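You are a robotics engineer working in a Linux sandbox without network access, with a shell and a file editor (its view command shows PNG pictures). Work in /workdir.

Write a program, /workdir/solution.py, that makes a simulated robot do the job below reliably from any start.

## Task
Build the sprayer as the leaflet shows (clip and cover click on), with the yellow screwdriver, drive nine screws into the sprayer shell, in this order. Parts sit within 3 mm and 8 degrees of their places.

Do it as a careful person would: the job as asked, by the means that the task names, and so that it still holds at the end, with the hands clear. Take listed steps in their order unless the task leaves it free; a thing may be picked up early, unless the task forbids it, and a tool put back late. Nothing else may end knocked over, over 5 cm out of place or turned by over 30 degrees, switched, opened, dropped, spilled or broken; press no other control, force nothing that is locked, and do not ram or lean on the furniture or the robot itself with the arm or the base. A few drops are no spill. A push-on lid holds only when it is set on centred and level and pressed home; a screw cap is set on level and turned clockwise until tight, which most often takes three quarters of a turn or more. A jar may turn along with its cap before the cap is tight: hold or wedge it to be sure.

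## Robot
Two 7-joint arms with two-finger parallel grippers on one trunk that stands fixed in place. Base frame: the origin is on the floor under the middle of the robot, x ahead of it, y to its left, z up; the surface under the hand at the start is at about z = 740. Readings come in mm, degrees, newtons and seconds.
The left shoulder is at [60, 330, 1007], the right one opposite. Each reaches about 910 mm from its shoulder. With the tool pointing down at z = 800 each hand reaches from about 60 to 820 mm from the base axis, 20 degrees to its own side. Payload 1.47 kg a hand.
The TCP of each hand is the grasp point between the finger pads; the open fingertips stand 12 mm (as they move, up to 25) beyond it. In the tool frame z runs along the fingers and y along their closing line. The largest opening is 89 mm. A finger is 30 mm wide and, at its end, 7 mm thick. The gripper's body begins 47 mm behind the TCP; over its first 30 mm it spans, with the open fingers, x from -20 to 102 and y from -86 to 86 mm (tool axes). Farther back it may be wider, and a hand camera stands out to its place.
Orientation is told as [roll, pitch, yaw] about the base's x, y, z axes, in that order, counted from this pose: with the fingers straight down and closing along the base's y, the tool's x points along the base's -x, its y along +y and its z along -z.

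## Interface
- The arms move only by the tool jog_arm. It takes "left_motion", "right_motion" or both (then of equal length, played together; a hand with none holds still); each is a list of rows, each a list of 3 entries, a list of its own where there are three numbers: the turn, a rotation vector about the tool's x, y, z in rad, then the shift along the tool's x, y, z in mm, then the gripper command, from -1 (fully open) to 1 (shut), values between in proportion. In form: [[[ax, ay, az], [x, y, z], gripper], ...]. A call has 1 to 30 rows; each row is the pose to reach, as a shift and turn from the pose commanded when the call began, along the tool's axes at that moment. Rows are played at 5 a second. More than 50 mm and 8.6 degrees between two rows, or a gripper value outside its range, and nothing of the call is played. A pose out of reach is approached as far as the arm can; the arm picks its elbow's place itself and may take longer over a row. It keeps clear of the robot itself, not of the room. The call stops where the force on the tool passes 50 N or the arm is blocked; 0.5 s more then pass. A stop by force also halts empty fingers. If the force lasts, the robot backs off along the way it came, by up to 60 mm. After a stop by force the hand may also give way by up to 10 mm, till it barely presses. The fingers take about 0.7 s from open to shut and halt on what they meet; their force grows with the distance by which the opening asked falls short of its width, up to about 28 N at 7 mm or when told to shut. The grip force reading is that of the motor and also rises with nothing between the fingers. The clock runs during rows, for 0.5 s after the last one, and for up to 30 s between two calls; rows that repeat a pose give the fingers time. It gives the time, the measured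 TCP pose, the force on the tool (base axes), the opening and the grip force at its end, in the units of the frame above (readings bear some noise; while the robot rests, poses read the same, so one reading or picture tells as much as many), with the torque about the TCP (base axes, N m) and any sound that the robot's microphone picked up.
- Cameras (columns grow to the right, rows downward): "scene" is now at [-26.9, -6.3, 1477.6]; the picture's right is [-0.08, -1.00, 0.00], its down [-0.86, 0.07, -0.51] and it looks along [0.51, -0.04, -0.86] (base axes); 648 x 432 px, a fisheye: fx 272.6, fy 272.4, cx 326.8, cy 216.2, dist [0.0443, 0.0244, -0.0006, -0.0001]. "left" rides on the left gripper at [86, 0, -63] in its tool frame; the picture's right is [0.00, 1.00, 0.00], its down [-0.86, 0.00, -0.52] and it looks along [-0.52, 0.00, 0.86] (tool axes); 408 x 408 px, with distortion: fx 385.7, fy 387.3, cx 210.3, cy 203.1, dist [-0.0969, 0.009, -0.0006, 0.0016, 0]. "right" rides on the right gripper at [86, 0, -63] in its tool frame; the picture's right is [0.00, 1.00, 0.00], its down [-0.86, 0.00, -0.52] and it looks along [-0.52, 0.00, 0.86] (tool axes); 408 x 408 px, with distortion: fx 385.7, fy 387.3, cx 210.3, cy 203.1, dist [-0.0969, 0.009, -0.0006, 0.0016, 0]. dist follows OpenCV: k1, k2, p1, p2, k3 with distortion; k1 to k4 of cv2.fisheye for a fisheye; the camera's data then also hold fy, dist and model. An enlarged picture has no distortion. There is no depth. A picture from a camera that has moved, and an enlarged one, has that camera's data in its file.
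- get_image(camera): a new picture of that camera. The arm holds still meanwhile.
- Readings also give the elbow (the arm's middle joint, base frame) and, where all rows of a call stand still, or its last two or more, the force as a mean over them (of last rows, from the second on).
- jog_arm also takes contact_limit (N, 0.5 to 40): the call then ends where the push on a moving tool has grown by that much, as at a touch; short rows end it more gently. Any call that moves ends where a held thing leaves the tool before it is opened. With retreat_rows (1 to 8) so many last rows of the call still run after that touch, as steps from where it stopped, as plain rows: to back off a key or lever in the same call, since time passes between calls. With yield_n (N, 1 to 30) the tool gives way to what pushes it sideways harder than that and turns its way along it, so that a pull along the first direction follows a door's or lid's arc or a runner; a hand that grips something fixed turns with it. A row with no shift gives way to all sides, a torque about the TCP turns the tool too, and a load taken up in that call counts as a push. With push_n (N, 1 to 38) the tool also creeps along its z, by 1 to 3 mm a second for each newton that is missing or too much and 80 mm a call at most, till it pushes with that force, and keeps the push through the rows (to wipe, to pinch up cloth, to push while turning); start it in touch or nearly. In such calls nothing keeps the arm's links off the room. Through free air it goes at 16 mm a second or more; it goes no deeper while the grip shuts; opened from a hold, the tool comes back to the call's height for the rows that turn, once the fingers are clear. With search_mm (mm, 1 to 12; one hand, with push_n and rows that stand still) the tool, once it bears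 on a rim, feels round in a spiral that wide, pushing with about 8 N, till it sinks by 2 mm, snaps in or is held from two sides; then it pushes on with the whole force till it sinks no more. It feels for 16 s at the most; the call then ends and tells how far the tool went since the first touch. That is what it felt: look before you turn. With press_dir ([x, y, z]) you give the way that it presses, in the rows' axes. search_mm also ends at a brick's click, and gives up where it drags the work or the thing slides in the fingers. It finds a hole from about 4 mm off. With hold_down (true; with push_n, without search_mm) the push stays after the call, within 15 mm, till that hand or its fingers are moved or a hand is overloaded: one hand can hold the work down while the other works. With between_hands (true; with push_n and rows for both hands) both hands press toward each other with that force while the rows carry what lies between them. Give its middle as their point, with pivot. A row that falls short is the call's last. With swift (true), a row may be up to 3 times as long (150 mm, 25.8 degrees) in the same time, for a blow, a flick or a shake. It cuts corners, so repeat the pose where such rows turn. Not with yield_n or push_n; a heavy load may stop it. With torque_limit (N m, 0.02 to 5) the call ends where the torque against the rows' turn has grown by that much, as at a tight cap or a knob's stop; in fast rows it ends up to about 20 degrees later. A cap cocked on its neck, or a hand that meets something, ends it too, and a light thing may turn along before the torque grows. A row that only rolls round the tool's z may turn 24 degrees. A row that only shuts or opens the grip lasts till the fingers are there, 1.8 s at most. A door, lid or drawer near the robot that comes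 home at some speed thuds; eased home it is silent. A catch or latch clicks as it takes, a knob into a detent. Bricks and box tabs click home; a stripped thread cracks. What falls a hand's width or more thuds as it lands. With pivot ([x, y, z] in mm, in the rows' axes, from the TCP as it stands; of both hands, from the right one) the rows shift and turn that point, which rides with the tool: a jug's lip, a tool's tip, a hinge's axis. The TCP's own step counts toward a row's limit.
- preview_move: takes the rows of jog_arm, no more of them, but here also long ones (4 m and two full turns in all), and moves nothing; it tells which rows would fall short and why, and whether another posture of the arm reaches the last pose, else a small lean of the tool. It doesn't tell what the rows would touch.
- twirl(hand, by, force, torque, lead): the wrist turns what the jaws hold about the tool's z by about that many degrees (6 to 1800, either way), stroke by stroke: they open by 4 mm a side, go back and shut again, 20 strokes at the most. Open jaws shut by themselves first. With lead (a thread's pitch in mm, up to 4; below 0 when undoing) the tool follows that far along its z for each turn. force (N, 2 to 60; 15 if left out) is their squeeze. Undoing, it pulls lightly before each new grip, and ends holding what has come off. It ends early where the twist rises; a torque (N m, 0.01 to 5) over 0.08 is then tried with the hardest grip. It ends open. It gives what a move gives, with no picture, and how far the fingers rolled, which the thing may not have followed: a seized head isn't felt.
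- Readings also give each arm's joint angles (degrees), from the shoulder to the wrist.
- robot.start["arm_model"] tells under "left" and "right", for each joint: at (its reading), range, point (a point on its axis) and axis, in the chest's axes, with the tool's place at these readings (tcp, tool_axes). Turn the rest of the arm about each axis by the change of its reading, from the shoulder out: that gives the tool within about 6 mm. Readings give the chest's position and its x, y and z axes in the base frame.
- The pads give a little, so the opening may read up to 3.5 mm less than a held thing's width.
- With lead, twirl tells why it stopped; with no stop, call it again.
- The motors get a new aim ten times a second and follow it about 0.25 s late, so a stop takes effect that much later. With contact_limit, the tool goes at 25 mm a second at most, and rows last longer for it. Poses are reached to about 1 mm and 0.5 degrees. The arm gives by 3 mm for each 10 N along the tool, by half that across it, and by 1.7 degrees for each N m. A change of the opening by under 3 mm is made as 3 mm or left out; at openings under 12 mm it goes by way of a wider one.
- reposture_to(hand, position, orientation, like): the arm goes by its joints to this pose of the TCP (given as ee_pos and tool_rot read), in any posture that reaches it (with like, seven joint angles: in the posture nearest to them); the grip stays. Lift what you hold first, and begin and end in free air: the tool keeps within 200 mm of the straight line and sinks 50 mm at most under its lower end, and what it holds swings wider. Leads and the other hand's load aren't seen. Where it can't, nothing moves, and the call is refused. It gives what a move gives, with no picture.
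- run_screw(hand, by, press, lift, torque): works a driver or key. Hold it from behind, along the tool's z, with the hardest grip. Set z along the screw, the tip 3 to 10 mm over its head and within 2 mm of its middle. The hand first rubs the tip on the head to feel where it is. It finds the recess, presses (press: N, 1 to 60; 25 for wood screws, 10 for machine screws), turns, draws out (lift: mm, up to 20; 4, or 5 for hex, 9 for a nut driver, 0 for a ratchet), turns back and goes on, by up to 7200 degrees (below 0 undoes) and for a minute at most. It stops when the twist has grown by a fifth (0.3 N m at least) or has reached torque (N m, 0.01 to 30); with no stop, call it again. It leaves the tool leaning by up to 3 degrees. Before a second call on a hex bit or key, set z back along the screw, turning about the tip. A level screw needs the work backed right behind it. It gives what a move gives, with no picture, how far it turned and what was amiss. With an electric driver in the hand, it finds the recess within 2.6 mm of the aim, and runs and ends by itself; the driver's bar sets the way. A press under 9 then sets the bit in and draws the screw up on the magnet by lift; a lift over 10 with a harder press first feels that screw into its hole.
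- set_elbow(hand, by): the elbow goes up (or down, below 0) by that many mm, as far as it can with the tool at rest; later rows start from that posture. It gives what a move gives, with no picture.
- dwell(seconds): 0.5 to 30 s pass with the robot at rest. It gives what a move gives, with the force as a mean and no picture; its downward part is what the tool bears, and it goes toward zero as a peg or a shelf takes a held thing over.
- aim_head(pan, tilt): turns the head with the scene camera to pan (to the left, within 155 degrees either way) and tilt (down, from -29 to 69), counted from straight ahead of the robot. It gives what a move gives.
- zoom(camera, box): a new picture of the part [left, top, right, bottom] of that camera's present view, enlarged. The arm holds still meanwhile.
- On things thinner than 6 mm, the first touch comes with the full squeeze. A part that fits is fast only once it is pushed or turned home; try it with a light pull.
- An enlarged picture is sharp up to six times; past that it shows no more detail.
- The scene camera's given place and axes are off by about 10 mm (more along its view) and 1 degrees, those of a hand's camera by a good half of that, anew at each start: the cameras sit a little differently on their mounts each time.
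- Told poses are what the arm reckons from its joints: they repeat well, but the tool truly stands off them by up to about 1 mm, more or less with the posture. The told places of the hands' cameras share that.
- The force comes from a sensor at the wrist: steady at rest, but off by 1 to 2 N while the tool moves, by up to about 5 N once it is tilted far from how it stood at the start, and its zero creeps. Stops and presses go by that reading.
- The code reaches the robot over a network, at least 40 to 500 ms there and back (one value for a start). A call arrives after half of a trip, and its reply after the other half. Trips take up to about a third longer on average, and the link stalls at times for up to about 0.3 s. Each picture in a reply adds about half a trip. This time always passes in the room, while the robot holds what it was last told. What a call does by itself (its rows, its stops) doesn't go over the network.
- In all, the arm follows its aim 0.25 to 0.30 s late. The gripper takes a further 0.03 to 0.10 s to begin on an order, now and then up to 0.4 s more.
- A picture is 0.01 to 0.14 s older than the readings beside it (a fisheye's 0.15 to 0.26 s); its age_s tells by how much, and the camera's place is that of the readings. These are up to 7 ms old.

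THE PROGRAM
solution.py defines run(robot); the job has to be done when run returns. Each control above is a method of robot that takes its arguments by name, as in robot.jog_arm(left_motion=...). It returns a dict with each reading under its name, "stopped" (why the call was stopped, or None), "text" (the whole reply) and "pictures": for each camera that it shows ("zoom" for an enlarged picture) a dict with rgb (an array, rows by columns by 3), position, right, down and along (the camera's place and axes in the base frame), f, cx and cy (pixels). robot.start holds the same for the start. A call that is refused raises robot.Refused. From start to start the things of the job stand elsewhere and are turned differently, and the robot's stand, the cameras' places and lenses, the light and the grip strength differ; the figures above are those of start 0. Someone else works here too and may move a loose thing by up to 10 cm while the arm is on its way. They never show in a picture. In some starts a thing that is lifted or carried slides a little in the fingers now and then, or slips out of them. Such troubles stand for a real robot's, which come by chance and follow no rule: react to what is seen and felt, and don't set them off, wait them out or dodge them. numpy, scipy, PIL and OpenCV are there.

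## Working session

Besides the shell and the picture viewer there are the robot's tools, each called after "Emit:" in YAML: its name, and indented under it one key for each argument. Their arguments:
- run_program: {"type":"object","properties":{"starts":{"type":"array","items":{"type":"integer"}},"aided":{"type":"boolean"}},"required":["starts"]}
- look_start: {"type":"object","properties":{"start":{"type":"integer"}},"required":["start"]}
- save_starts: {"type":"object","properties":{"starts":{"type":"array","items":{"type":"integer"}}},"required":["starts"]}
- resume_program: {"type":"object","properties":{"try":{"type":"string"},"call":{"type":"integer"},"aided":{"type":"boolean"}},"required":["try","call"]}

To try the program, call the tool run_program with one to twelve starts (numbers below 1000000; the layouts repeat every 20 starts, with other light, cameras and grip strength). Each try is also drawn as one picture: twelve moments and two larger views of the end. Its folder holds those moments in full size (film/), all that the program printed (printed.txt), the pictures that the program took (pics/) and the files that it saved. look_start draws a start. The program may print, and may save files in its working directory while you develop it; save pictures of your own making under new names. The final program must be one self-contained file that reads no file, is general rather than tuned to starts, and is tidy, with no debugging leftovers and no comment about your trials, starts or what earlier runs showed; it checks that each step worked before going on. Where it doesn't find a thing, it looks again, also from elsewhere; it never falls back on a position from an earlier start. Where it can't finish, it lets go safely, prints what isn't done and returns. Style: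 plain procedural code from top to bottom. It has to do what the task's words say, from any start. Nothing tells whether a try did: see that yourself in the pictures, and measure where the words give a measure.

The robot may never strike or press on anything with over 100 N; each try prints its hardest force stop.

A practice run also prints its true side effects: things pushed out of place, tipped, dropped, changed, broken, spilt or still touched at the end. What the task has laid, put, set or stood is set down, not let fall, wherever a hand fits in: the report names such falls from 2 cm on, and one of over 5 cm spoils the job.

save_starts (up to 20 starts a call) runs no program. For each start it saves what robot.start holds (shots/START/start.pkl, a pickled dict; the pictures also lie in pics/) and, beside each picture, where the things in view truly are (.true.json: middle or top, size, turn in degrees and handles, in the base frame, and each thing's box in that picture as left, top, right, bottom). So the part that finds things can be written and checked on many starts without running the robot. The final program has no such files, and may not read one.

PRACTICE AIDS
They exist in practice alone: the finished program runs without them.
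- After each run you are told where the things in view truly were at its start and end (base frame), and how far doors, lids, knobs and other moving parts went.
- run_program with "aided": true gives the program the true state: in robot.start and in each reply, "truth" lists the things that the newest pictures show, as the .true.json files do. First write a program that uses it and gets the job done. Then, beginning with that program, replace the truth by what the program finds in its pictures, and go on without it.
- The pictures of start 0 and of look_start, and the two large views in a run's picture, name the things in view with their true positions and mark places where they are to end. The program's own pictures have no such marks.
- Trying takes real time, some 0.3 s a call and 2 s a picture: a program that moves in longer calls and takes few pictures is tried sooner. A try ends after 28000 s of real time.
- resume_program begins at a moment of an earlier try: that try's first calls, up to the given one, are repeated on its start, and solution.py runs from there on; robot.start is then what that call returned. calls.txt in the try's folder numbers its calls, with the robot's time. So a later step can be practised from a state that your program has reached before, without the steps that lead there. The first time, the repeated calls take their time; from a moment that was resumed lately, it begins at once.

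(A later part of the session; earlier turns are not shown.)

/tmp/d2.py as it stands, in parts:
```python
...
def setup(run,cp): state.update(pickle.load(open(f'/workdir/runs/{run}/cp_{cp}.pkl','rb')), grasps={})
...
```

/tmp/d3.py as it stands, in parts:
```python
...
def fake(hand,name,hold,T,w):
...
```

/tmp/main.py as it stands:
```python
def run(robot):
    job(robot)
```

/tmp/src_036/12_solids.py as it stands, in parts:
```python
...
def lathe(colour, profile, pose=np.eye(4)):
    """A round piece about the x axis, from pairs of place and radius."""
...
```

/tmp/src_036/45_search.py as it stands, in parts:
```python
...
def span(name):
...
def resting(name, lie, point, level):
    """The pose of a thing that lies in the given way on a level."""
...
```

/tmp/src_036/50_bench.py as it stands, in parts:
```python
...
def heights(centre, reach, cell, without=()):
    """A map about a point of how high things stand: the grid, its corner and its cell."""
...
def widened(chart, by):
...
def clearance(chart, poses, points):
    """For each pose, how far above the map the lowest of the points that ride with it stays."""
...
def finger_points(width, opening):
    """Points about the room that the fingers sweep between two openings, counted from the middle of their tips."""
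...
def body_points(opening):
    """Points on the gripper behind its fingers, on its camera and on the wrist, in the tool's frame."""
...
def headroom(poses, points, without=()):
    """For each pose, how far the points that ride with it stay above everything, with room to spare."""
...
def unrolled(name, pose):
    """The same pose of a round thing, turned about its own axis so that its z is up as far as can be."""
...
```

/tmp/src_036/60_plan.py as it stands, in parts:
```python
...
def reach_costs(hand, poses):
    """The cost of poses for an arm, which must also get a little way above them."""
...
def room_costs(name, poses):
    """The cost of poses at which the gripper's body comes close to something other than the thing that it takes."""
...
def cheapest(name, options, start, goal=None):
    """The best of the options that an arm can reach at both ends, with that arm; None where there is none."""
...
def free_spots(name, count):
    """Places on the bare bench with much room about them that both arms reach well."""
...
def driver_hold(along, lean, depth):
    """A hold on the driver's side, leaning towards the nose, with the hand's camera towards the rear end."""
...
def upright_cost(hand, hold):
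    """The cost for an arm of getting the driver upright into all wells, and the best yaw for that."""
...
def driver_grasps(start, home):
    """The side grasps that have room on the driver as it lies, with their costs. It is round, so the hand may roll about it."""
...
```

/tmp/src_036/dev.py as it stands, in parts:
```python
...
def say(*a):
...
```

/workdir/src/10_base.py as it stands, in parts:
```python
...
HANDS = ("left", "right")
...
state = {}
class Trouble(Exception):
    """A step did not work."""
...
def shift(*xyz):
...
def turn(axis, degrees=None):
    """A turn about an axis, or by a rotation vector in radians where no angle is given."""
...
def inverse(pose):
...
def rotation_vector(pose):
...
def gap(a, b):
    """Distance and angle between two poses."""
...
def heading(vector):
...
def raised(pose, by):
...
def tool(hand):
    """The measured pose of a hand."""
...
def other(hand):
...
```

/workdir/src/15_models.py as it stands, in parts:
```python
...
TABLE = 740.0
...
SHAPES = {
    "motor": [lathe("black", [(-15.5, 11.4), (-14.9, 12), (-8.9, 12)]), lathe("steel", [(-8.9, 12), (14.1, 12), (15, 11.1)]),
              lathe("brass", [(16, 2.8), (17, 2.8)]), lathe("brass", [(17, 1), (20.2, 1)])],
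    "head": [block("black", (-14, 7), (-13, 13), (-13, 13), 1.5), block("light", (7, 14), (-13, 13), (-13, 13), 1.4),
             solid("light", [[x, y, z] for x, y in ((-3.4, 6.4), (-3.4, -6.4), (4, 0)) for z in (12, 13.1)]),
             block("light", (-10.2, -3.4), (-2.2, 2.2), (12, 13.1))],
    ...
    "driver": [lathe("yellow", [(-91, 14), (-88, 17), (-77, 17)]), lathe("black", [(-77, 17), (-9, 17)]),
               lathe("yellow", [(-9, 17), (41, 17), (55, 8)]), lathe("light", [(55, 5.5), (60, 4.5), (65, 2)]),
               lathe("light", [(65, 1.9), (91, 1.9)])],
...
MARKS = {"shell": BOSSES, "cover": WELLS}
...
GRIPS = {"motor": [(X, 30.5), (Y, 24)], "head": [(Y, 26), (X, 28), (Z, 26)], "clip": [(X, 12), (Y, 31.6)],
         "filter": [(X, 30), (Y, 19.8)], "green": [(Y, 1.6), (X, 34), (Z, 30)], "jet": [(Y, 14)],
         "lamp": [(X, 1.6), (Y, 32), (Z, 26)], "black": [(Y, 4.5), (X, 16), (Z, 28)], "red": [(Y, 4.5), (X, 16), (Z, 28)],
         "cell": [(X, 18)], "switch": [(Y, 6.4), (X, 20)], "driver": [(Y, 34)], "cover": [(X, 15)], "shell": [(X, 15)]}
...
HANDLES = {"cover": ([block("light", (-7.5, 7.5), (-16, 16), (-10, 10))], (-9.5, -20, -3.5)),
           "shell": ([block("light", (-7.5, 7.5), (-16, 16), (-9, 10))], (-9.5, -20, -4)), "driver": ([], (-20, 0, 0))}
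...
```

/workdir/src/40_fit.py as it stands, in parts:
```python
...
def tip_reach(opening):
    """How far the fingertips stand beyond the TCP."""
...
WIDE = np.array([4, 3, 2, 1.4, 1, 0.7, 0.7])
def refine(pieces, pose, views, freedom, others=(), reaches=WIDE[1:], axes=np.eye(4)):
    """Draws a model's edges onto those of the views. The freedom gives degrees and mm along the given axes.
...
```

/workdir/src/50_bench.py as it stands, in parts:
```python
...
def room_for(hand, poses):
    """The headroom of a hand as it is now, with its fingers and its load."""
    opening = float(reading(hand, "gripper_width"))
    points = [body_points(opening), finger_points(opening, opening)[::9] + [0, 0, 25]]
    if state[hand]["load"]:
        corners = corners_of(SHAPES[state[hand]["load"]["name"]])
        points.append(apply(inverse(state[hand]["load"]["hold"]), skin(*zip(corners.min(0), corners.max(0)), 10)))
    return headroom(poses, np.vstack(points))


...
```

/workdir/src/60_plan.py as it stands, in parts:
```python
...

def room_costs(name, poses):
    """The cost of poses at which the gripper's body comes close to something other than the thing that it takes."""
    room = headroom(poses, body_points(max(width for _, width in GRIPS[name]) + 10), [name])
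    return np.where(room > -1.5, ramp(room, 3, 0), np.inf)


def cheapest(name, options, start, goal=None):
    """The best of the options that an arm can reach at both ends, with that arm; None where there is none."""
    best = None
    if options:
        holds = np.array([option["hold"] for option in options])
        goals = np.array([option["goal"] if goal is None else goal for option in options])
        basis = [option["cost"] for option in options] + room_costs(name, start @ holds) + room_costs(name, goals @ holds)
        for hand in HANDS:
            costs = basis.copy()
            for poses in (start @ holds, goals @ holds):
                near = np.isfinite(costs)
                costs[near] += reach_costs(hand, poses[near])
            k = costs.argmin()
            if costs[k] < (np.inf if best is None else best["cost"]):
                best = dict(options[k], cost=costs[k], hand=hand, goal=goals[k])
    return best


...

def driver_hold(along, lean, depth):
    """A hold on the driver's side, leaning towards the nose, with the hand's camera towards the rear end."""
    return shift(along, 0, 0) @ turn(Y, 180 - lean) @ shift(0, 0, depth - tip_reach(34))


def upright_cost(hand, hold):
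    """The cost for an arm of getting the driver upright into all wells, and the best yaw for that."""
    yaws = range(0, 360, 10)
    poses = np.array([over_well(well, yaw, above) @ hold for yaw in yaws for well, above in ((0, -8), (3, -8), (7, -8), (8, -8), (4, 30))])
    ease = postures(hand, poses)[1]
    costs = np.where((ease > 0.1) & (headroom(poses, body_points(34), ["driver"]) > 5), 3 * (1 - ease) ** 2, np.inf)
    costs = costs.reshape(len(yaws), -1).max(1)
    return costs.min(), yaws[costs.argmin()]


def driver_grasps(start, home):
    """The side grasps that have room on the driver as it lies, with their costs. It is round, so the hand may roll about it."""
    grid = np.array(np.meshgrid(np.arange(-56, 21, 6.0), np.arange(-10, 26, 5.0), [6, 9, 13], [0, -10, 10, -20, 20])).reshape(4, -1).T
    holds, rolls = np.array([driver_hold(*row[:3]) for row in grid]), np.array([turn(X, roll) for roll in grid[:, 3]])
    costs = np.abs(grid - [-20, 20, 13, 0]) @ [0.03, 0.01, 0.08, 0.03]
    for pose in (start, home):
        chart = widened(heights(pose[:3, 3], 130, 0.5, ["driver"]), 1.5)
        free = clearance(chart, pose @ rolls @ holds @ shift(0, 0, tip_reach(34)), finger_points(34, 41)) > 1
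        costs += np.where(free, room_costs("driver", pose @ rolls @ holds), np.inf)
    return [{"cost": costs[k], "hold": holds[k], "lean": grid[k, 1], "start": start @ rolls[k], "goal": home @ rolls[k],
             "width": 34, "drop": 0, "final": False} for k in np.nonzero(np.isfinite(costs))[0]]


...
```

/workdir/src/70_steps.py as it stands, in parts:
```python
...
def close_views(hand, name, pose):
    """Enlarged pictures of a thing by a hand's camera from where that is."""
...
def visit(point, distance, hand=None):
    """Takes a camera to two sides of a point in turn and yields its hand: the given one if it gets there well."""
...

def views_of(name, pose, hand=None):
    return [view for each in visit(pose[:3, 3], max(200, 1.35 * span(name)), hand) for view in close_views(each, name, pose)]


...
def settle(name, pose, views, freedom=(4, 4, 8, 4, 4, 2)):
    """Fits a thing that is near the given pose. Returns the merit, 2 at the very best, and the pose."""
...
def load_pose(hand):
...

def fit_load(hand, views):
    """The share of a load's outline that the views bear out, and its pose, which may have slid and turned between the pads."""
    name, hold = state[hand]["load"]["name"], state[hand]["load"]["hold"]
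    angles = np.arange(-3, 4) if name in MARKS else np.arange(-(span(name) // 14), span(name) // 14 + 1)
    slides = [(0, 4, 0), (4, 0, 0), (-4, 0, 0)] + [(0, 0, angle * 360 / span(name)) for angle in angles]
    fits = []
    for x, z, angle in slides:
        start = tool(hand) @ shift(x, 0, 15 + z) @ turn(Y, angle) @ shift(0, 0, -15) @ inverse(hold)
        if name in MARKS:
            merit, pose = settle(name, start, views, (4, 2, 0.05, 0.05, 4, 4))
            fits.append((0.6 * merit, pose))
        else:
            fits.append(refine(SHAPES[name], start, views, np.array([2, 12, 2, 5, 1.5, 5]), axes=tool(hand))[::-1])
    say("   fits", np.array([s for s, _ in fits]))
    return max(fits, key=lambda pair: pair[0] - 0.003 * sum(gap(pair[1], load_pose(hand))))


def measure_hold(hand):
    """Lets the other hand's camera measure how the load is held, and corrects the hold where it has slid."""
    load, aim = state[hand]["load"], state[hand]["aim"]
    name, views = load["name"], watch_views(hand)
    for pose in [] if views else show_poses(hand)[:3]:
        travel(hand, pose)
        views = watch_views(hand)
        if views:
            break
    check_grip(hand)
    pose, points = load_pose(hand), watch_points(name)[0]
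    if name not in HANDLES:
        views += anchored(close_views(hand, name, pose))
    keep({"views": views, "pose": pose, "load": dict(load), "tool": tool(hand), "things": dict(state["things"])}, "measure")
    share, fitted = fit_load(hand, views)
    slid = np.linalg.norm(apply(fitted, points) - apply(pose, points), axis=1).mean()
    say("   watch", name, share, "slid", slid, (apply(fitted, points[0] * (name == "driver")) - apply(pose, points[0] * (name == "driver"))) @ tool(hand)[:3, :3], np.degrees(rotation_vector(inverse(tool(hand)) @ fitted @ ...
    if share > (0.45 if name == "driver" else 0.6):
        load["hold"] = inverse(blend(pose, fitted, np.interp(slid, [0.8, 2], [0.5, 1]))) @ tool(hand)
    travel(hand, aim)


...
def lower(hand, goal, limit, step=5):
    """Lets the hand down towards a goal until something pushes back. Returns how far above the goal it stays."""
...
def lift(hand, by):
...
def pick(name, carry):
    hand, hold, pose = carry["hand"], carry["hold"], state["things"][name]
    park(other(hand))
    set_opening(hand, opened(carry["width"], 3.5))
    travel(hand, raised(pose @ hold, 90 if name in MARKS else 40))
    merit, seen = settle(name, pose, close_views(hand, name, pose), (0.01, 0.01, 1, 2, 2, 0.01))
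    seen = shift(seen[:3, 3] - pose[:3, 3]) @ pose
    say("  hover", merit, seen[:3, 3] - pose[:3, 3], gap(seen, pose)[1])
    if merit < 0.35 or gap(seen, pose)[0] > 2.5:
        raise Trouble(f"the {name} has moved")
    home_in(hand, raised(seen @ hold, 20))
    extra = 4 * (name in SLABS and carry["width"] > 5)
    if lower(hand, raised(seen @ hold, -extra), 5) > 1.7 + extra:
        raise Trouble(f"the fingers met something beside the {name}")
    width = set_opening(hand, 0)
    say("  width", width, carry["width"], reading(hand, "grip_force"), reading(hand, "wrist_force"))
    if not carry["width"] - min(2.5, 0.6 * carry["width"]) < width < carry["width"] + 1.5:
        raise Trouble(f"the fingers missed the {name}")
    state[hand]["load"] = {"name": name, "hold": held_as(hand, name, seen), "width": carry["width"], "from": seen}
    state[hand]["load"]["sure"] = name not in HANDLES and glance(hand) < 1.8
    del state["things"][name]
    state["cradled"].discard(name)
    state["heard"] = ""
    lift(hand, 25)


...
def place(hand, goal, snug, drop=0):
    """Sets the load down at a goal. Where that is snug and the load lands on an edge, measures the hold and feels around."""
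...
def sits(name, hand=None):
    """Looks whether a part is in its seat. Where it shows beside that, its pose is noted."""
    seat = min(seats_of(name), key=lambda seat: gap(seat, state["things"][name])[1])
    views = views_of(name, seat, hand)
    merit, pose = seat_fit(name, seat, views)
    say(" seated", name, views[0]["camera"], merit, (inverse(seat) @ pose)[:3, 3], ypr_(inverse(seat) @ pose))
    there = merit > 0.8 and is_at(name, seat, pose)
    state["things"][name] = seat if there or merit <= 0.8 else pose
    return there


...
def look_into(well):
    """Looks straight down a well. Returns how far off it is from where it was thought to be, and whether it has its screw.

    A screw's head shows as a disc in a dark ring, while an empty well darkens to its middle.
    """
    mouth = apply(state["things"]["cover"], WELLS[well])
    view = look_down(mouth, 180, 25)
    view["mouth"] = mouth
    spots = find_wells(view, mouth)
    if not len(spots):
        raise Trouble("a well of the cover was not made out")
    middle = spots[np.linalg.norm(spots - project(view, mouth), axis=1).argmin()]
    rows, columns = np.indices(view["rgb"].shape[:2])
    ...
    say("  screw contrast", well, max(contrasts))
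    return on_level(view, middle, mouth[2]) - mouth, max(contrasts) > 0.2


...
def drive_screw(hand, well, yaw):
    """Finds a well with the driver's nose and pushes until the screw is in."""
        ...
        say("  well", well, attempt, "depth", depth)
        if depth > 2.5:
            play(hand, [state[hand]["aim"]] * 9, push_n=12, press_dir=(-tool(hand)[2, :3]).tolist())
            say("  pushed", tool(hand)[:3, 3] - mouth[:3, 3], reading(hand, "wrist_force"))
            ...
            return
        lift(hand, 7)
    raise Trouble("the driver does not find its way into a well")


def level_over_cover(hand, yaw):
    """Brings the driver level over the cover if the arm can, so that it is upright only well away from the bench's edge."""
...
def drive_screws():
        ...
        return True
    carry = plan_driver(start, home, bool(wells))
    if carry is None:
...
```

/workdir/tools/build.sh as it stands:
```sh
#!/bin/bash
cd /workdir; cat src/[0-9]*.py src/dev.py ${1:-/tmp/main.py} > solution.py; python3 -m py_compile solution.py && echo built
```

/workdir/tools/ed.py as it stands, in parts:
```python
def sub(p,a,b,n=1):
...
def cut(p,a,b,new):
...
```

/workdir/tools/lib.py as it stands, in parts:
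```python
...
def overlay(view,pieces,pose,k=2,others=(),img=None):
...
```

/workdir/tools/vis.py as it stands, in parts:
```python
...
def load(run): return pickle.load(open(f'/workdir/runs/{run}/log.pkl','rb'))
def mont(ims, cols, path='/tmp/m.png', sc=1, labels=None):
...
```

```bash
cd /workdir && cat > /tmp/d5.py <<'E'
exec(open('/tmp/d3.py').read().split("if __name__=='__main__':\n  for")[0])
ims=[]
for run in ('036_start15','036_start19'):
    setup(run,'screws'); L=load(run); print(run)
    m=[m for m in L if m['tag']=='measure' and m['load']['name']=='driver'][0]
    hand=other(m['views'][0]['camera'])
    fake(hand,'driver',m['load']['hold'],m['tool'],34)
    s,f=fit_load(hand,m['views']); print(s)
    ims+=[overlay(v,SHAPES['driver'],f,1) for v in m['views']]
    for k in range(2):
        f,s=refine(SHAPES['driver'], f, m['views'], np.array([4, 12, 4, 5, 3, 5]), axes=tool(hand),reaches=WIDE); print(s, np.degrees(rotation_vector(inverse(tool(hand)) @ f @ m['load']["hold"])))
    ims+=[overlay(v,SHAPES['driver'],f,1) for v in m['views']]
mont(ims,4)
E
python /tmp/d5.py 2>&1 | cut -c1-220
```

```text
036_start15
   fits [0.05, 0.04, 0.07, 0.02, 0.06, 0.06, 0.04, 0.05, 0.04, 0.04, 0.05, 0.05, 0.03, 0.07, 0.04, 0.06, 0.05, 0.06, 0.07, 0.09, 0.11, 0.13, 0.33, 0.34, 0.21, 0.13, 0.14, 0.13, 0.16, 0.1]
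0.3418961844172608
0.40149265651901567 [-1.24 13.45  0.79]
0.48046204194894443 [-0.24 13.57 -0.17]
036_start19
   fits [0.64, 0.63, 0.48, 0.12, 0.1, 0.13, 0.1, 0.14, 0.11, 0.12, 0.18, 0.23, 0.4, 0.48, 0.51, 0.63, 0.63, 0.64, 0.63, 0.45, 0.41, 0.31, 0.18, 0.14, 0.11, 0.15, 0.13, 0.09, 0.12, 0.13]
0.6401651143450624
0.6365034291455768 [ 0.89  1.28 -0.01]
0.6278892348480191 [ 1.69  1.3  -0.35]
```

View /tmp/m.png

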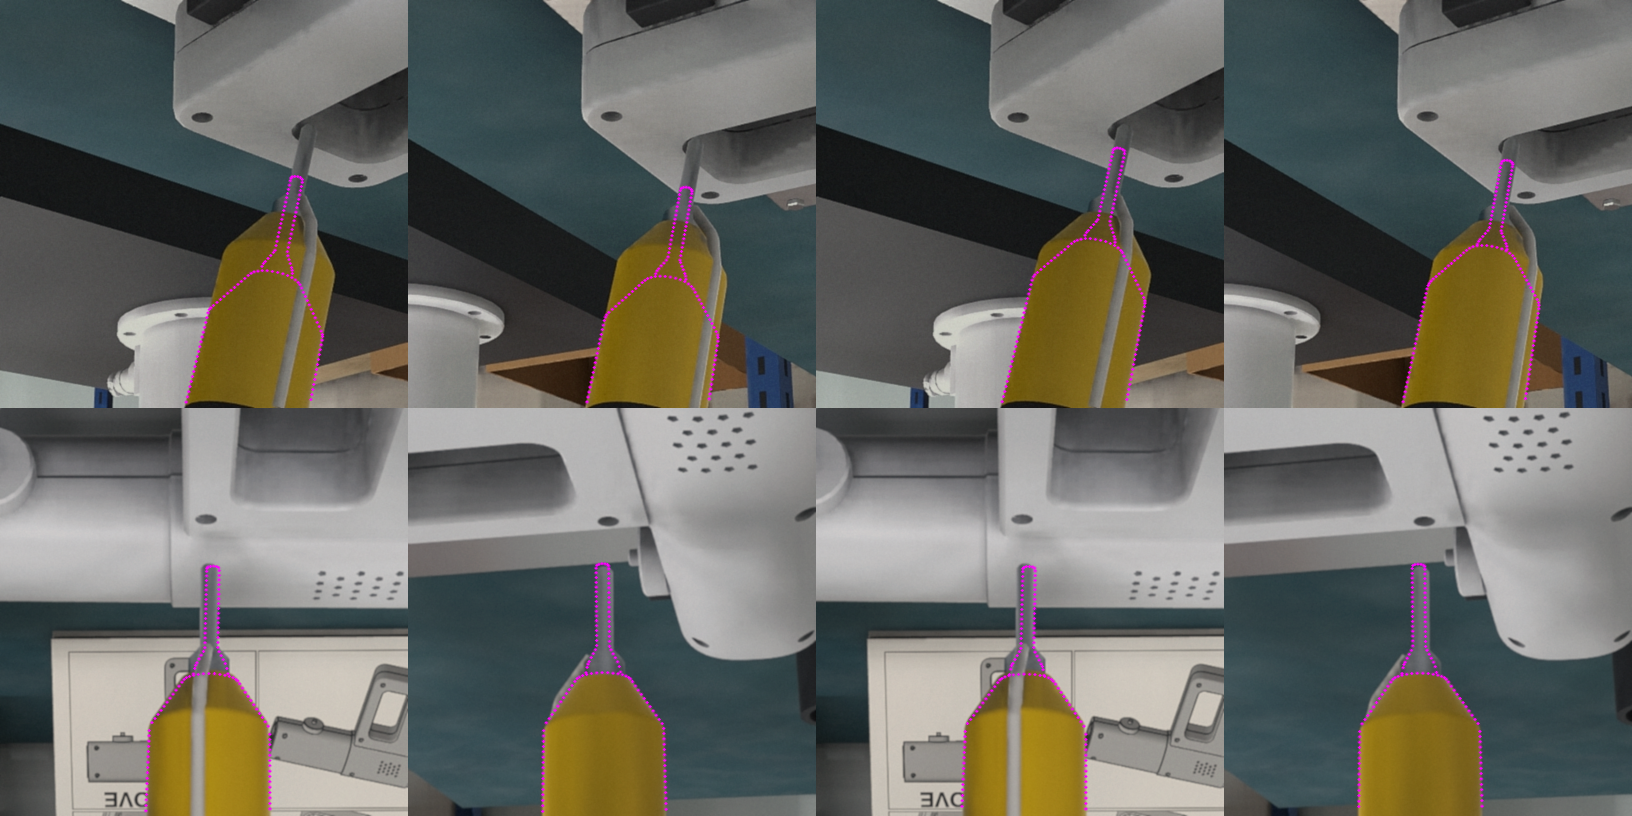

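```bash
cd /workdir && cat > /tmp/p3.py <<'E'
exec(open('/workdir/tools/ed.py').read())
B,F,BE,P,S='src/10_base.py','src/40_fit.py','src/50_bench.py','src/60_plan.py','src/70_steps.py'
sub('src/15_models.py','lathe("light", [(55, 5.5), (60, 4.5), (65, 2)])','lathe("light", [(55, 5.5), (60, 5.5), (65, 2)])')
cut(S,'def fit_load(','def measure_hold(','''def fit_load(hand, views):
    """The share of a load's outline that the views bear out, and its pose, which may have slid and turned between the pads."""
    name, best = state[hand]["load"]["name"], (-1, load_pose(hand))
    count = 3 if name in MARKS else span(name) // 14
    slides = [shift(0, 0, 4)] + [shift(x, 0, 0) for x in (-9, -4, 4, 9)] + [turn(Y, k * 360 / span(name)) for k in np.arange(-count, count + 1)]
    pads = tool(hand) @ shift(0, 0, 15)
    while True:
        fits = []
        for start in [pads @ slide @ inverse(pads) @ best[1] for slide in slides]:
            if name in MARKS:
                merit, pose = settle(name, start, views, (4, 2, 0.05, 0.05, 4, 4))
                fits.append((0.6 * merit, pose))
            else:
                fits.append(refine(SHAPES[name], start, views, np.array([2, 12, 2, 5, 1.5, 5]), axes=pads)[::-1])
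        say("   fits", np.array([s for s, _ in fits]))
        found = max(fits, key=lambda pair: pair[0] - 0.003 * sum(gap(pair[1], load_pose(hand))))
        if found[0] < best[0] + 0.06:
            return best
        best = found


''')
sub(S,'if share > (0.45 if name == "driver" else 0.6):','if share > (0.5 if name == "driver" else 0.6):')
sub(S,'''def views_of(name, pose, hand=None):
    return [view for each in visit(pose[:3, 3], max(200, 1.35 * span(name)), hand) for view in close_views(each, name, pose)]
''','''def views_of(name, pose, hand=None, correct=list):
    """Close pictures of a thing from two sides, each set with the given correction."""
    return [view for each in visit(pose[:3, 3], max(200, 1.35 * span(name)), hand) for view in correct(close_views(each, name, pose))]
''')
sub(S,'    views = views_of(name, seat, hand)\n','    views = views_of(name, seat, hand, list if name in MARKS else anchored)\n')
sub(S,'max(contrasts) > 0.2','max(contrasts) > 0.15')
sub(S,'''    if lower(hand, raised(seen @ hold, -extra), 5) > 1.7 + extra:
''','''    if lower(hand, raised(seen @ hold, -extra), 5) > 1.7 + extra:
        state["blocked"].append(seen @ hold)
''')
sub(S,'        if depth > 2.5:\n','        if 2.5 < depth < 12:\n')
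sub(S,'        lift(hand, 7)\n','        lift(hand, 7 + max(depth, 0))\n')
cut(P,'def room_costs(','def cheapest(','''def room_costs(name, poses):
    """The cost of poses at which the gripper's body comes close to another thing, or at which it has met one before."""
    room = headroom(poses, body_points(max(width for _, width in GRIPS[name]) + 10), [name])
    costs = np.where(room > (-9 if name == "driver" else -1.5), np.interp(room, [-9, 0, 3], [3, 1, 0]), np.inf)
    for pose in state["blocked"]:
        costs += 2 * (np.linalg.norm((poses - pose)[:, :3] * [40, 40, 40, 1], axis=(1, 2)) < 12)
    return costs


''')
cut(P,'def driver_grasps(',None,'''def driver_grasps(start, goal, reach):
    """The best side grasps within reach of its centre of weight that have room on the driver. It is round, so the hand may roll about it."""
    grid = np.array(np.meshgrid(np.arange(-reach, reach + 1, 6.0), range(-10, 26, 5), [6, 9, 13], np.arange(-21, 22, 3.5))).reshape(4, -1).T
    holds, rolls = np.array([driver_hold(*row[:3]) for row in grid]), np.array([turn(X, roll) for roll in grid[:, 3]])
    costs = np.abs(grid - [0, 20, 13, 0]) @ [0.12, 0.01, 0.08, 0.03]
    for pose in (start, goal):
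        chart = widened(heights(pose[:3, 3], 130, 0.5, ["driver"]), 1.5)
        costs[clearance(chart, pose @ rolls @ holds @ shift(0, 0, tip_reach(34)), finger_points(34, 41)) < 1] = np.inf
        free = np.isfinite(costs)
        costs[free] += room_costs("driver", (pose @ rolls @ holds)[free]) if free.any() else 0
    return [{"cost": costs[k], "hold": holds[k], "lean": grid[k, 1], "start": start @ rolls[k], "goal": goal @ rolls[k],
             "width": 34, "sag": abs(grid[k, 0])} for k in np.argsort(costs)[:min(np.isfinite(costs).sum(), 400)]]


def driver_carry(start, goal, upright):
    """A grasp with which an arm gets the driver to a goal, and before that upright into every well if that is asked; or None."""
    options, best = driver_grasps(start, goal, 12 if upright else 42), None
    for hand in HANDS if options else ():
        by_lean = {lean: upright_cost(hand, driver_hold(0, lean, 10))[0] if upright else 0 for lean in {each["lean"] for each in options}}
        costs = [each["cost"] + by_lean[each["lean"]] for each in options] + sum(
            reach_costs(hand, np.array([each[end] @ each["hold"] for each in options])) for end in ("start", "goal")) / 2
        for k in np.argsort(costs)[:min(np.isfinite(costs).sum(), 5)]:
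            cost, yaw = upright_cost(hand, options[k]["hold"]) if upright else (0, None)
            cost += costs[k] - by_lean[options[k]["lean"]]
            if cost < (np.inf if best is None else best["cost"]):
                best = dict(options[k], cost=cost, hand=hand, yaw=yaw)
    return best


def plan_driver(home, upright):
    """The next carry of the driver: by way of the wells if asked, and home if it can be; or else to a stop on the bench."""
    start = state["things"]["driver"]
    carry = driver_carry(start, home, upright) or upright and driver_carry(start, start, True)
    if carry:
        return carry
    take_stock()
    for spot in free_spots("driver", 2):
        for yaw in heading(start[:3, 0]) + np.array([0, 45, -45, 90, -90, 135, -135, 180]):
            stop = resting("driver", turn(Z, yaw), spot, TABLE)
            carry = driver_carry(stop, stop if upright else home, upright) and driver_carry(start, stop, False)
            if carry:
                return carry
    raise Trouble("there is no way to grasp the driver")
''')
cut(P,'def driver_hold(','def upright_cost(','''def driver_hold(along, lean, depth):
    """A hold on the driver's side near its waist, leaning towards the nose, with the hand's camera towards the rear end."""
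    return shift(HANDLES["driver"][1] + along * X) @ turn(Y, 180 - lean) @ shift(0, 0, depth - tip_reach(34))


''')
cut(S,'    carry = plan_driver(start, home, bool(wells))',None,'''    carry = plan_driver(home, bool(wells))
    hand = carry["hand"]
    state["things"]["driver"] = carry["start"]
    say(" plan driver", hand, carry["cost"], carry["yaw"], carry["hold"][:3, 3], carry["hold"][:3, 2], carry["goal"][:3, 3])
    pick("driver", carry)
    state["home"] = home
    if carry["yaw"] is not None:
        level_over_cover(hand, carry["yaw"])
        for well in wells:
            drive_screw(hand, well, carry["yaw"])
        level_over_cover(hand, carry["yaw"])
    place(hand, carry["goal"], False)
    state["things"]["driver"] = unrolled("driver", carry["goal"])
    return False
''')
sub(S,'"width": carry["width"], "from": seen}','"width": carry["width"], "from": seen,\n                           "sag": carry.get("sag", 0)}')
sub(BE,'''    return headroom(poses, np.vstack(points))
''','''    return headroom(poses, np.vstack(points)) - (state[hand]["load"] or {}).get("sag", 0)
''')
E
python /tmp/p3.py; cat > /tmp/d6.py <<'E'
exec(open('/tmp/d3.py').read().split("if __name__=='__main__':\n  for")[0])
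def take_stock(): print('  (stock)')
import glob
for d in sorted(glob.glob('/workdir/runs/036_*')):
    run=d.split('/')[-1]; setup(run,'screws'); state['blocked']=[]; t=time.time()
    s=state['things']['driver']; c=plan_driver(s,True)
    print(run,c['hand'],'%.2f'%c['cost'],c['yaw'],c['lean'],c['sag'],c['hold'][:3,3],'roll %.0f'%gap(s,c['start'])[1],'%.1fs'%(time.time()-t), free_spots('driver',2))
setup('036_start15','screws'); state['blocked']=[]; home=state['things']['driver']
state['things']['driver']=s=resting('driver',turn(Z,-37.6),[643,-272],TABLE)
for up in (True,False):
    t=time.time()
    try: c=plan_driver(home,up); print(c['hand'],'%.2f'%c['cost'],c['yaw'],c['lean'],c['sag'],c['goal'][:3,3],time.time()-t)
    except Trouble as e: print(e,time.time()-t)
E
python /tmp/d6.py 2>&1 | cut -c1-220
```

```text
036_start10 right 0.67 280 10.0 0.0 [-23.25   0.    18.44] roll 0 1.4s []
036_start13 right 0.21 110 5.0 0.0 [-21.02   0.    11.68] roll 0 1.7s []
036_start14 right 0.34 280 5.0 0.0 [-21.02   0.    11.68] roll 0 1.7s []
036_start15 right 3.97 110 10.0 0.0 [-23.25   0.    18.44] roll 7 1.2s [array([ 330., -382.])]
036_start16 right 0.48 290 -5.0 0.0 [-18.98   0.    11.68] roll 0 1.6s []
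036_start17 right 0.10 130 10.0 0.0 [-22.04   0.    11.55] roll 0 1.3s []
036_start18 right 0.24 280 10.0 0.0 [-22.04   0.    11.55] roll 0 1.4s []
036_start19 right 0.00 280 20.0 0.0 [-24.01   0.    11.02] roll 0 1.6s []
036_start3 right 0.46 280 5.0 0.0 [-21.02   0.    11.68] roll 7 1.6s []
right 2.43 110 10.0 0.0 [ 621.1  -124.27  756.5 ] 1.189913034439087
right 2.57 None 0.0 0.0 [ 621.1  -124.27  756.5 ] 0.8661813735961914
```

```bash
cd /workdir && tools/build.sh
```

```text
built
```

Emit:
run_program:
  starts: [15,35,36,33,39,37,50,20]

```text
start 15: the program ran to its end; ended at 1265 s after 822 calls; force stops 0; side effects: none; picture: runs/037_start15/film.png
truly, at the start (base frame, mm): pump motor middle [453.0, 230.0, 760.0], turned -84.0 degrees; pump head middle [586.0, 72.0, 753.0], turned 42.0 degrees; green circuit board middle [491.0, 100.0, 763.0], turned -73.0 degrees; line filter middle [389.0, 211.0, 758.0], turned -84.0 degrees; brass jet middle [410.0, 143.0, 755.0], turned 107.0 degrees; blue lamp board middle [430.0, 77.0, 761.0], turned -73.0 degrees; red contact middle [356.0, 153.0, 762.0], turned -73.0 degrees; sprayer cell middle [315.0, 199.0, 757.0], turned -73.0 degrees; orange motor clip middle [621.0, 129.0, 746.0], turned 57.0 degrees; sprayer cover middle [477.0, -475.0, 753.0], turned -149.0 degrees; yellow screwdriver middle [621.0, -124.0, 757.0], turned 7.0 degrees; sprayer shell middle [453.0, -150.0, 771.0], turned -90.0 degrees; grey parts board middle [399.0, 143.0, 749.0], turned -73.0 degrees; leaflet middle [769.0, 2.0, 873.0], turned -92.0 degrees
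truly, at the end (base frame, mm): pump motor middle [513.0, -73.0, 778.0], turned -69.0 degrees; pump head middle [513.0, -109.0, 778.0], turned -90.0 degrees; green circuit board middle [511.0, -147.0, 777.0], turned -90.0 degrees; line filter middle [514.0, -188.0, 778.0], turned -69.0 degrees; brass jet middle [514.0, -234.0, 778.0], turned 19.0 degrees; blue lamp board middle [514.0, -240.0, 781.0], turned -90.0 degrees; red contact middle [458.0, -75.0, 777.0], turned -90.0 degrees; sprayer cell middle [423.0, -75.0, 780.0], turned 110.0 degrees; orange motor clip middle [513.0, -73.0, 784.0], turned -88.0 degrees; sprayer cover middle [453.0, -150.0, 791.0], turned -90.0 degrees; yellow screwdriver middle [627.0, -123.0, 757.0], turned 7.0 degrees; sprayer shell middle [453.0, -150.0, 771.0], turned -90.0 degrees

start 35: the program ran to its end; ended at 1137 s after 740 calls; force stops 0; side effects: none; picture: runs/037_start35/film.png
truly, at the start (base frame, mm): pump motor middle [453.0, 230.0, 760.0], turned -84.0 degrees; pump head middle [586.0, 72.0, 753.0], turned 42.0 degrees; green circuit board middle [491.0, 100.0, 763.0], turned -73.0 degrees; line filter middle [389.0, 211.0, 758.0], turned -84.0 degrees; brass jet middle [410.0, 143.0, 755.0], turned 107.0 degrees; blue lamp board middle [430.0, 77.0, 761.0], turned -73.0 degrees; red contact middle [356.0, 153.0, 762.0], turned -73.0 degrees; black contact middle [308.0, 138.0, 762.0], turned -73.0 degrees; sprayer cell middle [315.0, 199.0, 757.0], turned -73.0 degrees; orange motor clip middle [621.0, 129.0, 746.0], turned 57.0 degrees; sprayer cover middle [477.0, -475.0, 753.0], turned -149.0 degrees; yellow screwdriver middle [621.0, -124.0, 757.0], turned 7.0 degrees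; sprayer shell middle [453.0, -150.0, 771.0], turned -90.0 degrees; grey parts board middle [399.0, 143.0, 749.0], turned -73.0 degrees; leaflet middle [769.0, 2.0, 873.0], turned -92.0 degrees
truly, at the end (base frame, mm): pump motor middle [513.0, -73.0, 778.0], turned -75.0 degrees; pump head middle [513.0, -108.0, 778.0], turned -90.0 degrees; green circuit board middle [511.0, -147.0, 777.0], turned -90.0 degrees; line filter middle [514.0, -188.0, 778.0], turned -77.0 degrees; brass jet middle [514.0, -233.0, 778.0], turned 1.0 degrees; blue lamp board middle [514.0, -240.0, 781.0], turned -90.0 degrees; red contact middle [459.0, -75.0, 777.0], turned -90.0 degrees; sprayer cell middle [424.0, -75.0, 780.0], turned -90.0 degrees; orange motor clip middle [513.0, -73.0, 784.0], turned -89.0 degrees; sprayer cover middle [453.0, -150.0, 791.0], turned -90.0 degrees; yellow screwdriver middle [621.0, -123.0, 757.0], turned 8.0 degrees; sprayer shell middle [453.0, -150.0, 771.0], turned -90.0 degrees

start 36: the program ran to its end; ended at 1055 s after 714 calls; force stops 0; side effects: none; picture: runs/037_start36/film.png
truly, at the start (base frame, mm): pump motor middle [548.0, 235.0, 760.0], turned -108.0 degrees; pump head middle [658.0, -116.0, 753.0], turned -66.0 degrees; green circuit board middle [531.0, 100.0, 763.0], turned -96.0 degrees; line filter middle [482.0, 242.0, 758.0], turned -108.0 degrees; brass jet middle [474.0, 172.0, 755.0], turned 84.0 degrees; blue lamp board middle [466.0, 103.0, 761.0], turned -96.0 degrees; red contact middle [429.0, 202.0, 762.0], turned -96.0 degrees; black contact middle [379.0, 207.0, 762.0], turned -96.0 degrees; sprayer cell middle [409.0, 260.0, 757.0], turned -96.0 degrees; teal micro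 switch middle [626.0, 180.0, 750.0], turned 165.0 degrees; orange motor clip middle [591.0, 240.0, 750.0], turned -6.0 degrees; sprayer cover middle [562.0, -489.0, 753.0], turned 35.0 degrees; yellow screwdriver middle [435.0, -276.0, 757.0], turned -52.0 degrees; sprayer shell middle [503.0, -100.0, 771.0], turned -90.0 degrees; grey parts board middle [464.0, 176.0, 749.0], turned -96.0 degrees
truly, at the end (base frame, mm): pump motor middle [563.0, -24.0, 778.0], turned -72.0 degrees; green circuit board middle [560.0, -97.0, 777.0], turned -90.0 degrees; line filter middle [563.0, -139.0, 778.0], turned -73.0 degrees; brass jet middle [563.0, -183.0, 778.0], turned -5.0 degrees; blue lamp board middle [562.0, -190.0, 781.0], turned -90.0 degrees; red contact middle [508.0, -25.0, 777.0], turned -90.0 degrees; black contact middle [437.0, -24.0, 777.0], turned -90.0 degrees; sprayer cell middle [473.0, -24.0, 780.0], turned -90.0 degrees; teal micro switch middle [524.0, -63.0, 780.0], turned -90.0 degrees; orange motor clip middle [563.0, -23.0, 784.0], turned -90.0 degrees; sprayer cover middle [503.0, -99.0, 791.0], turned -90.0 degrees; yellow screwdriver middle [434.0, -275.0, 757.0], turned -52.0 degrees; sprayer shell middle [503.0, -100.0, 771.0], turned -90.0 degrees

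start 33: the program ran to its end; ended at 1098 s after 754 calls; force stops 0; side effects: none; picture: runs/037_start33/film.png
truly, at the start (base frame, mm): pump motor middle [483.0, 180.0, 760.0], turned -101.0 degrees; pump head middle [566.0, 97.0, 753.0], turned 60.0 degrees; green circuit board middle [481.0, 44.0, 763.0], turned -90.0 degrees; line filter middle [416.0, 181.0, 758.0], turned -101.0 degrees; brass jet middle [416.0, 110.0, 755.0], turned 90.0 degrees; blue lamp board middle [416.0, 41.0, 761.0], turned -90.0 degrees; red contact middle [368.0, 135.0, 762.0], turned -90.0 degrees; black contact middle [318.0, 135.0, 762.0], turned -90.0 degrees; sprayer cell middle [342.0, 191.0, 757.0], turned -90.0 degrees; orange motor clip middle [435.0, 322.0, 746.0], turned 27.0 degrees; sprayer cover middle [471.0, -460.0, 753.0], turned 170.0 degrees; yellow screwdriver middle [614.0, 2.0, 757.0], turned -170.0 degrees; sprayer shell middle [453.0, -150.0, 771.0], turned -90.0 degrees; grey parts board middle [406.0, 113.0, 749.0], turned -90.0 degrees
truly, at the end (base frame, mm): pump motor middle [514.0, -73.0, 778.0], turned -72.0 degrees; pump head middle [513.0, -109.0, 778.0], turned -90.0 degrees; green circuit board middle [511.0, -147.0, 777.0], turned -90.0 degrees; line filter middle [513.0, -188.0, 778.0], turned -73.0 degrees; brass jet middle [513.0, -233.0, 778.0], turned 16.0 degrees; blue lamp board middle [513.0, -240.0, 781.0], turned -90.0 degrees; red contact middle [459.0, -74.0, 777.0], turned -90.0 degrees; black contact middle [388.0, -74.0, 777.0], turned -90.0 degrees; sprayer cell middle [424.0, -74.0, 780.0], turned -90.0 degrees; orange motor clip middle [513.0, -73.0, 784.0], turned 90.0 degrees; sprayer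 cover middle [453.0, -149.0, 791.0], turned -90.0 degrees; yellow screwdriver middle [616.0, 3.0, 757.0], turned -169.0 degrees; sprayer shell middle [453.0, -150.0, 771.0], turned -90.0 degrees

start 39: the program ran to its end; ended at 1622 s after 929 calls; force stops 0; side effects: none; picture: runs/037_start39/film.png
truly, at the start (base frame, mm): pump motor middle [610.0, 285.0, 760.0], turned -92.0 degrees; pump head middle [780.0, 76.0, 753.0], turned 72.0 degrees; green circuit board middle [629.0, 151.0, 763.0], turned -81.0 degrees; line filter middle [544.0, 275.0, 758.0], turned -92.0 degrees; brass jet middle [555.0, 205.0, 755.0], turned 100.0 degrees; blue lamp board middle [565.0, 137.0, 761.0], turned -81.0 degrees; red contact middle [503.0, 222.0, 762.0], turned -81.0 degrees; black contact middle [454.0, 214.0, 762.0], turned -81.0 degrees; sprayer cell middle [469.0, 273.0, 757.0], turned -81.0 degrees; teal micro switch middle [678.0, 51.0, 743.0], turned 8.0 degrees; orange motor clip middle [420.0, -31.0, 746.0], turned -33.0 degrees; sprayer cover middle [553.0, -383.0, 753.0], turned 89.0 degrees; yellow screwdriver middle [432.0, -108.0, 760.0], turned 84.0 degrees; sprayer shell middle [603.0, -100.0, 771.0], turned -90.0 degrees; grey parts board middle [544.0, 206.0, 749.0], turned -81.0 degrees
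truly, at the end (base frame, mm): pump motor middle [663.0, -23.0, 778.0], turned -81.0 degrees; pump head middle [662.0, -58.0, 778.0], turned -90.0 degrees; green circuit board middle [660.0, -97.0, 777.0], turned -90.0 degrees; line filter middle [663.0, -138.0, 778.0], turned -81.0 degrees; brass jet middle [662.0, -183.0, 778.0], turned -55.0 degrees; blue lamp board middle [662.0, -190.0, 781.0], turned -90.0 degrees; red contact middle [609.0, -25.0, 777.0], turned -90.0 degrees; black contact middle [537.0, -24.0, 777.0], turned -90.0 degrees; sprayer cell middle [574.0, -25.0, 780.0], turned -90.0 degrees; sprayer cover middle [603.0, -99.0, 791.0], turned -90.0 degrees; yellow screwdriver middle [432.0, -106.0, 760.0], turned 83.0 degrees; sprayer shell middle [603.0, -100.0, 771.0], turned -90.0 degrees

start 37: the program ran to its end; ended at 1018 s after 725 calls; force stops 0; side effects: none; picture: runs/037_start37/film.png
truly, at the start (base frame, mm): pump motor middle [476.0, 293.0, 760.0], turned -103.0 degrees; pump head middle [276.0, -39.0, 753.0], turned -67.0 degrees; green circuit board middle [469.0, 157.0, 763.0], turned -92.0 degrees; line filter middle [409.0, 296.0, 758.0], turned -103.0 degrees; brass jet middle [407.0, 225.0, 755.0], turned 89.0 degrees; blue lamp board middle [404.0, 156.0, 761.0], turned -92.0 degrees; red contact middle [360.0, 251.0, 762.0], turned -92.0 degrees; black contact middle [310.0, 253.0, 762.0], turned -92.0 degrees; sprayer cell middle [336.0, 308.0, 757.0], turned -92.0 degrees; teal micro switch middle [445.0, 231.0, 756.0], turned 105.0 degrees; orange motor clip middle [568.0, 369.0, 746.0], turned 24.0 degrees; sprayer cover middle [378.0, -438.0, 753.0], turned -11.0 degrees;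 yellow screwdriver middle [589.0, -342.0, 757.0], turned -17.0 degrees; sprayer shell middle [453.0, -50.0, 771.0], turned -90.0 degrees; grey parts board middle [396.0, 228.0, 749.0], turned -92.0 degrees; leaflet middle [736.0, 33.0, 873.0], turned -88.0 degrees
truly, at the end (base frame, mm): pump motor middle [513.0, 27.0, 778.0], turned -65.0 degrees; green circuit board middle [510.0, -47.0, 777.0], turned -90.0 degrees; line filter middle [514.0, -88.0, 778.0], turned -66.0 degrees; brass jet middle [513.0, -133.0, 778.0], turned 26.0 degrees; blue lamp board middle [513.0, -140.0, 781.0], turned -90.0 degrees; red contact middle [459.0, 26.0, 777.0], turned -90.0 degrees; black contact middle [387.0, 26.0, 777.0], turned -90.0 degrees; sprayer cell middle [424.0, 26.0, 780.0], turned -90.0 degrees; teal micro switch middle [475.0, -12.0, 780.0], turned -90.0 degrees; orange motor clip middle [513.0, 27.0, 784.0], turned -90.0 degrees; sprayer cover middle [453.0, -49.0, 791.0], turned -90.0 degrees; yellow screwdriver middle [589.0, -342.0, 757.0], turned -18.0 degrees; sprayer shell middle [453.0, -49.0, 771.0], turned -90.0 degrees; grey parts board middle [396.0, 228.0, 749.0], turned -92.0 degrees

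start 50: the program ran to its end; ended at 1106 s after 765 calls; force stops 0; side effects: none; picture: runs/037_start50/film.png
truly, at the start (base frame, mm): pump motor middle [634.0, 215.0, 760.0], turned -116.0 degrees; pump head middle [358.0, 58.0, 753.0], turned 98.0 degrees; green circuit board middle [596.0, 84.0, 763.0], turned -105.0 degrees; line filter middle [569.0, 233.0, 758.0], turned -116.0 degrees; brass jet middle [551.0, 164.0, 755.0], turned 75.0 degrees; blue lamp board middle [532.0, 98.0, 761.0], turned -105.0 degrees; red contact middle [511.0, 201.0, 762.0], turned -105.0 degrees; black contact middle [463.0, 214.0, 762.0], turned -105.0 degrees; sprayer cell middle [501.0, 262.0, 757.0], turned -105.0 degrees; teal micro switch middle [388.0, -36.0, 750.0], turned 52.0 degrees; orange motor clip middle [720.0, -74.0, 746.0], turned 24.0 degrees; sprayer cover middle [503.0, -455.0, 753.0], turned 109.0 degrees; yellow screwdriver middle [428.0, -213.0, 757.0], turned -177.0 degrees; sprayer shell middle [553.0, -150.0, 771.0], turned -90.0 degrees; grey parts board middle [541.0, 170.0, 749.0], turned -105.0 degrees
truly, at the end (base frame, mm): pump motor middle [613.0, -73.0, 778.0], turned -68.0 degrees; pump head middle [613.0, -109.0, 778.0], turned -90.0 degrees; green circuit board middle [611.0, -147.0, 777.0], turned -90.0 degrees; line filter middle [614.0, -188.0, 778.0], turned -68.0 degrees; brass jet middle [613.0, -233.0, 778.0], turned 0.0 degrees; blue lamp board middle [613.0, -240.0, 781.0], turned -90.0 degrees; red contact middle [559.0, -75.0, 777.0], turned -90.0 degrees; black contact middle [488.0, -74.0, 777.0], turned -90.0 degrees; sprayer cell middle [523.0, -74.0, 780.0], turned -90.0 degrees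; sprayer cover middle [553.0, -149.0, 791.0], turned -90.0 degrees; yellow screwdriver middle [428.0, -212.0, 757.0], turned -177.0 degrees; sprayer shell middle [553.0, -150.0, 771.0], turned -90.0 degrees

start 20: the program ran to its end; ended at 1285 s after 721 calls; force stops 0; side effects: none; picture: runs/037_start20/film.png
truly, at the start (base frame, mm): pump motor middle [628.0, 226.0, 760.0], turned -107.0 degrees; pump head middle [517.0, 357.0, 753.0], turned 29.0 degrees; green circuit board middle [612.0, 91.0, 763.0], turned -96.0 degrees; line filter middle [562.0, 233.0, 758.0], turned -107.0 degrees; brass jet middle [554.0, 162.0, 755.0], turned 85.0 degrees; blue lamp board middle [547.0, 94.0, 761.0], turned -96.0 degrees; red contact middle [509.0, 192.0, 762.0], turned -96.0 degrees; black contact middle [459.0, 197.0, 762.0], turned -96.0 degrees; sprayer cell middle [489.0, 250.0, 757.0], turned -96.0 degrees; teal micro switch middle [400.0, -25.0, 750.0], turned 58.0 degrees; orange motor clip middle [373.0, 224.0, 746.0], turned 131.0 degrees; sprayer cover middle [447.0, -426.0, 753.0], turned -128.0 degrees; yellow screwdriver middle [699.0, -345.0, 757.0], turned -75.0 degrees; sprayer shell middle [553.0, -100.0, 771.0], turned -90.0 degrees; grey parts board middle [544.0, 166.0, 749.0], turned -96.0 degrees
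truly, at the end (base frame, mm): pump motor middle [613.0, -23.0, 778.0], turned -75.0 degrees; pump head middle [612.0, -59.0, 778.0], turned -90.0 degrees; green circuit board middle [610.0, -97.0, 777.0], turned -90.0 degrees; line filter middle [612.0, -138.0, 778.0], turned -75.0 degrees; brass jet middle [613.0, -183.0, 778.0], turned -3.0 degrees; blue lamp board middle [613.0, -190.0, 781.0], turned -90.0 degrees; red contact middle [559.0, -24.0, 777.0], turned -90.0 degrees; black contact middle [487.0, -25.0, 777.0], turned -90.0 degrees; sprayer cell middle [524.0, -24.0, 780.0], turned -90.0 degrees; orange motor clip middle [613.0, -23.0, 784.0], turned -90.0 degrees; sprayer cover middle [553.0, -99.0, 791.0], turned -90.0 degrees; yellow screwdriver middle [700.0, -344.0, 757.0], turned -75.0 degrees; sprayer shell middle [553.0, -99.0, 771.0], turned -90.0 degrees
```

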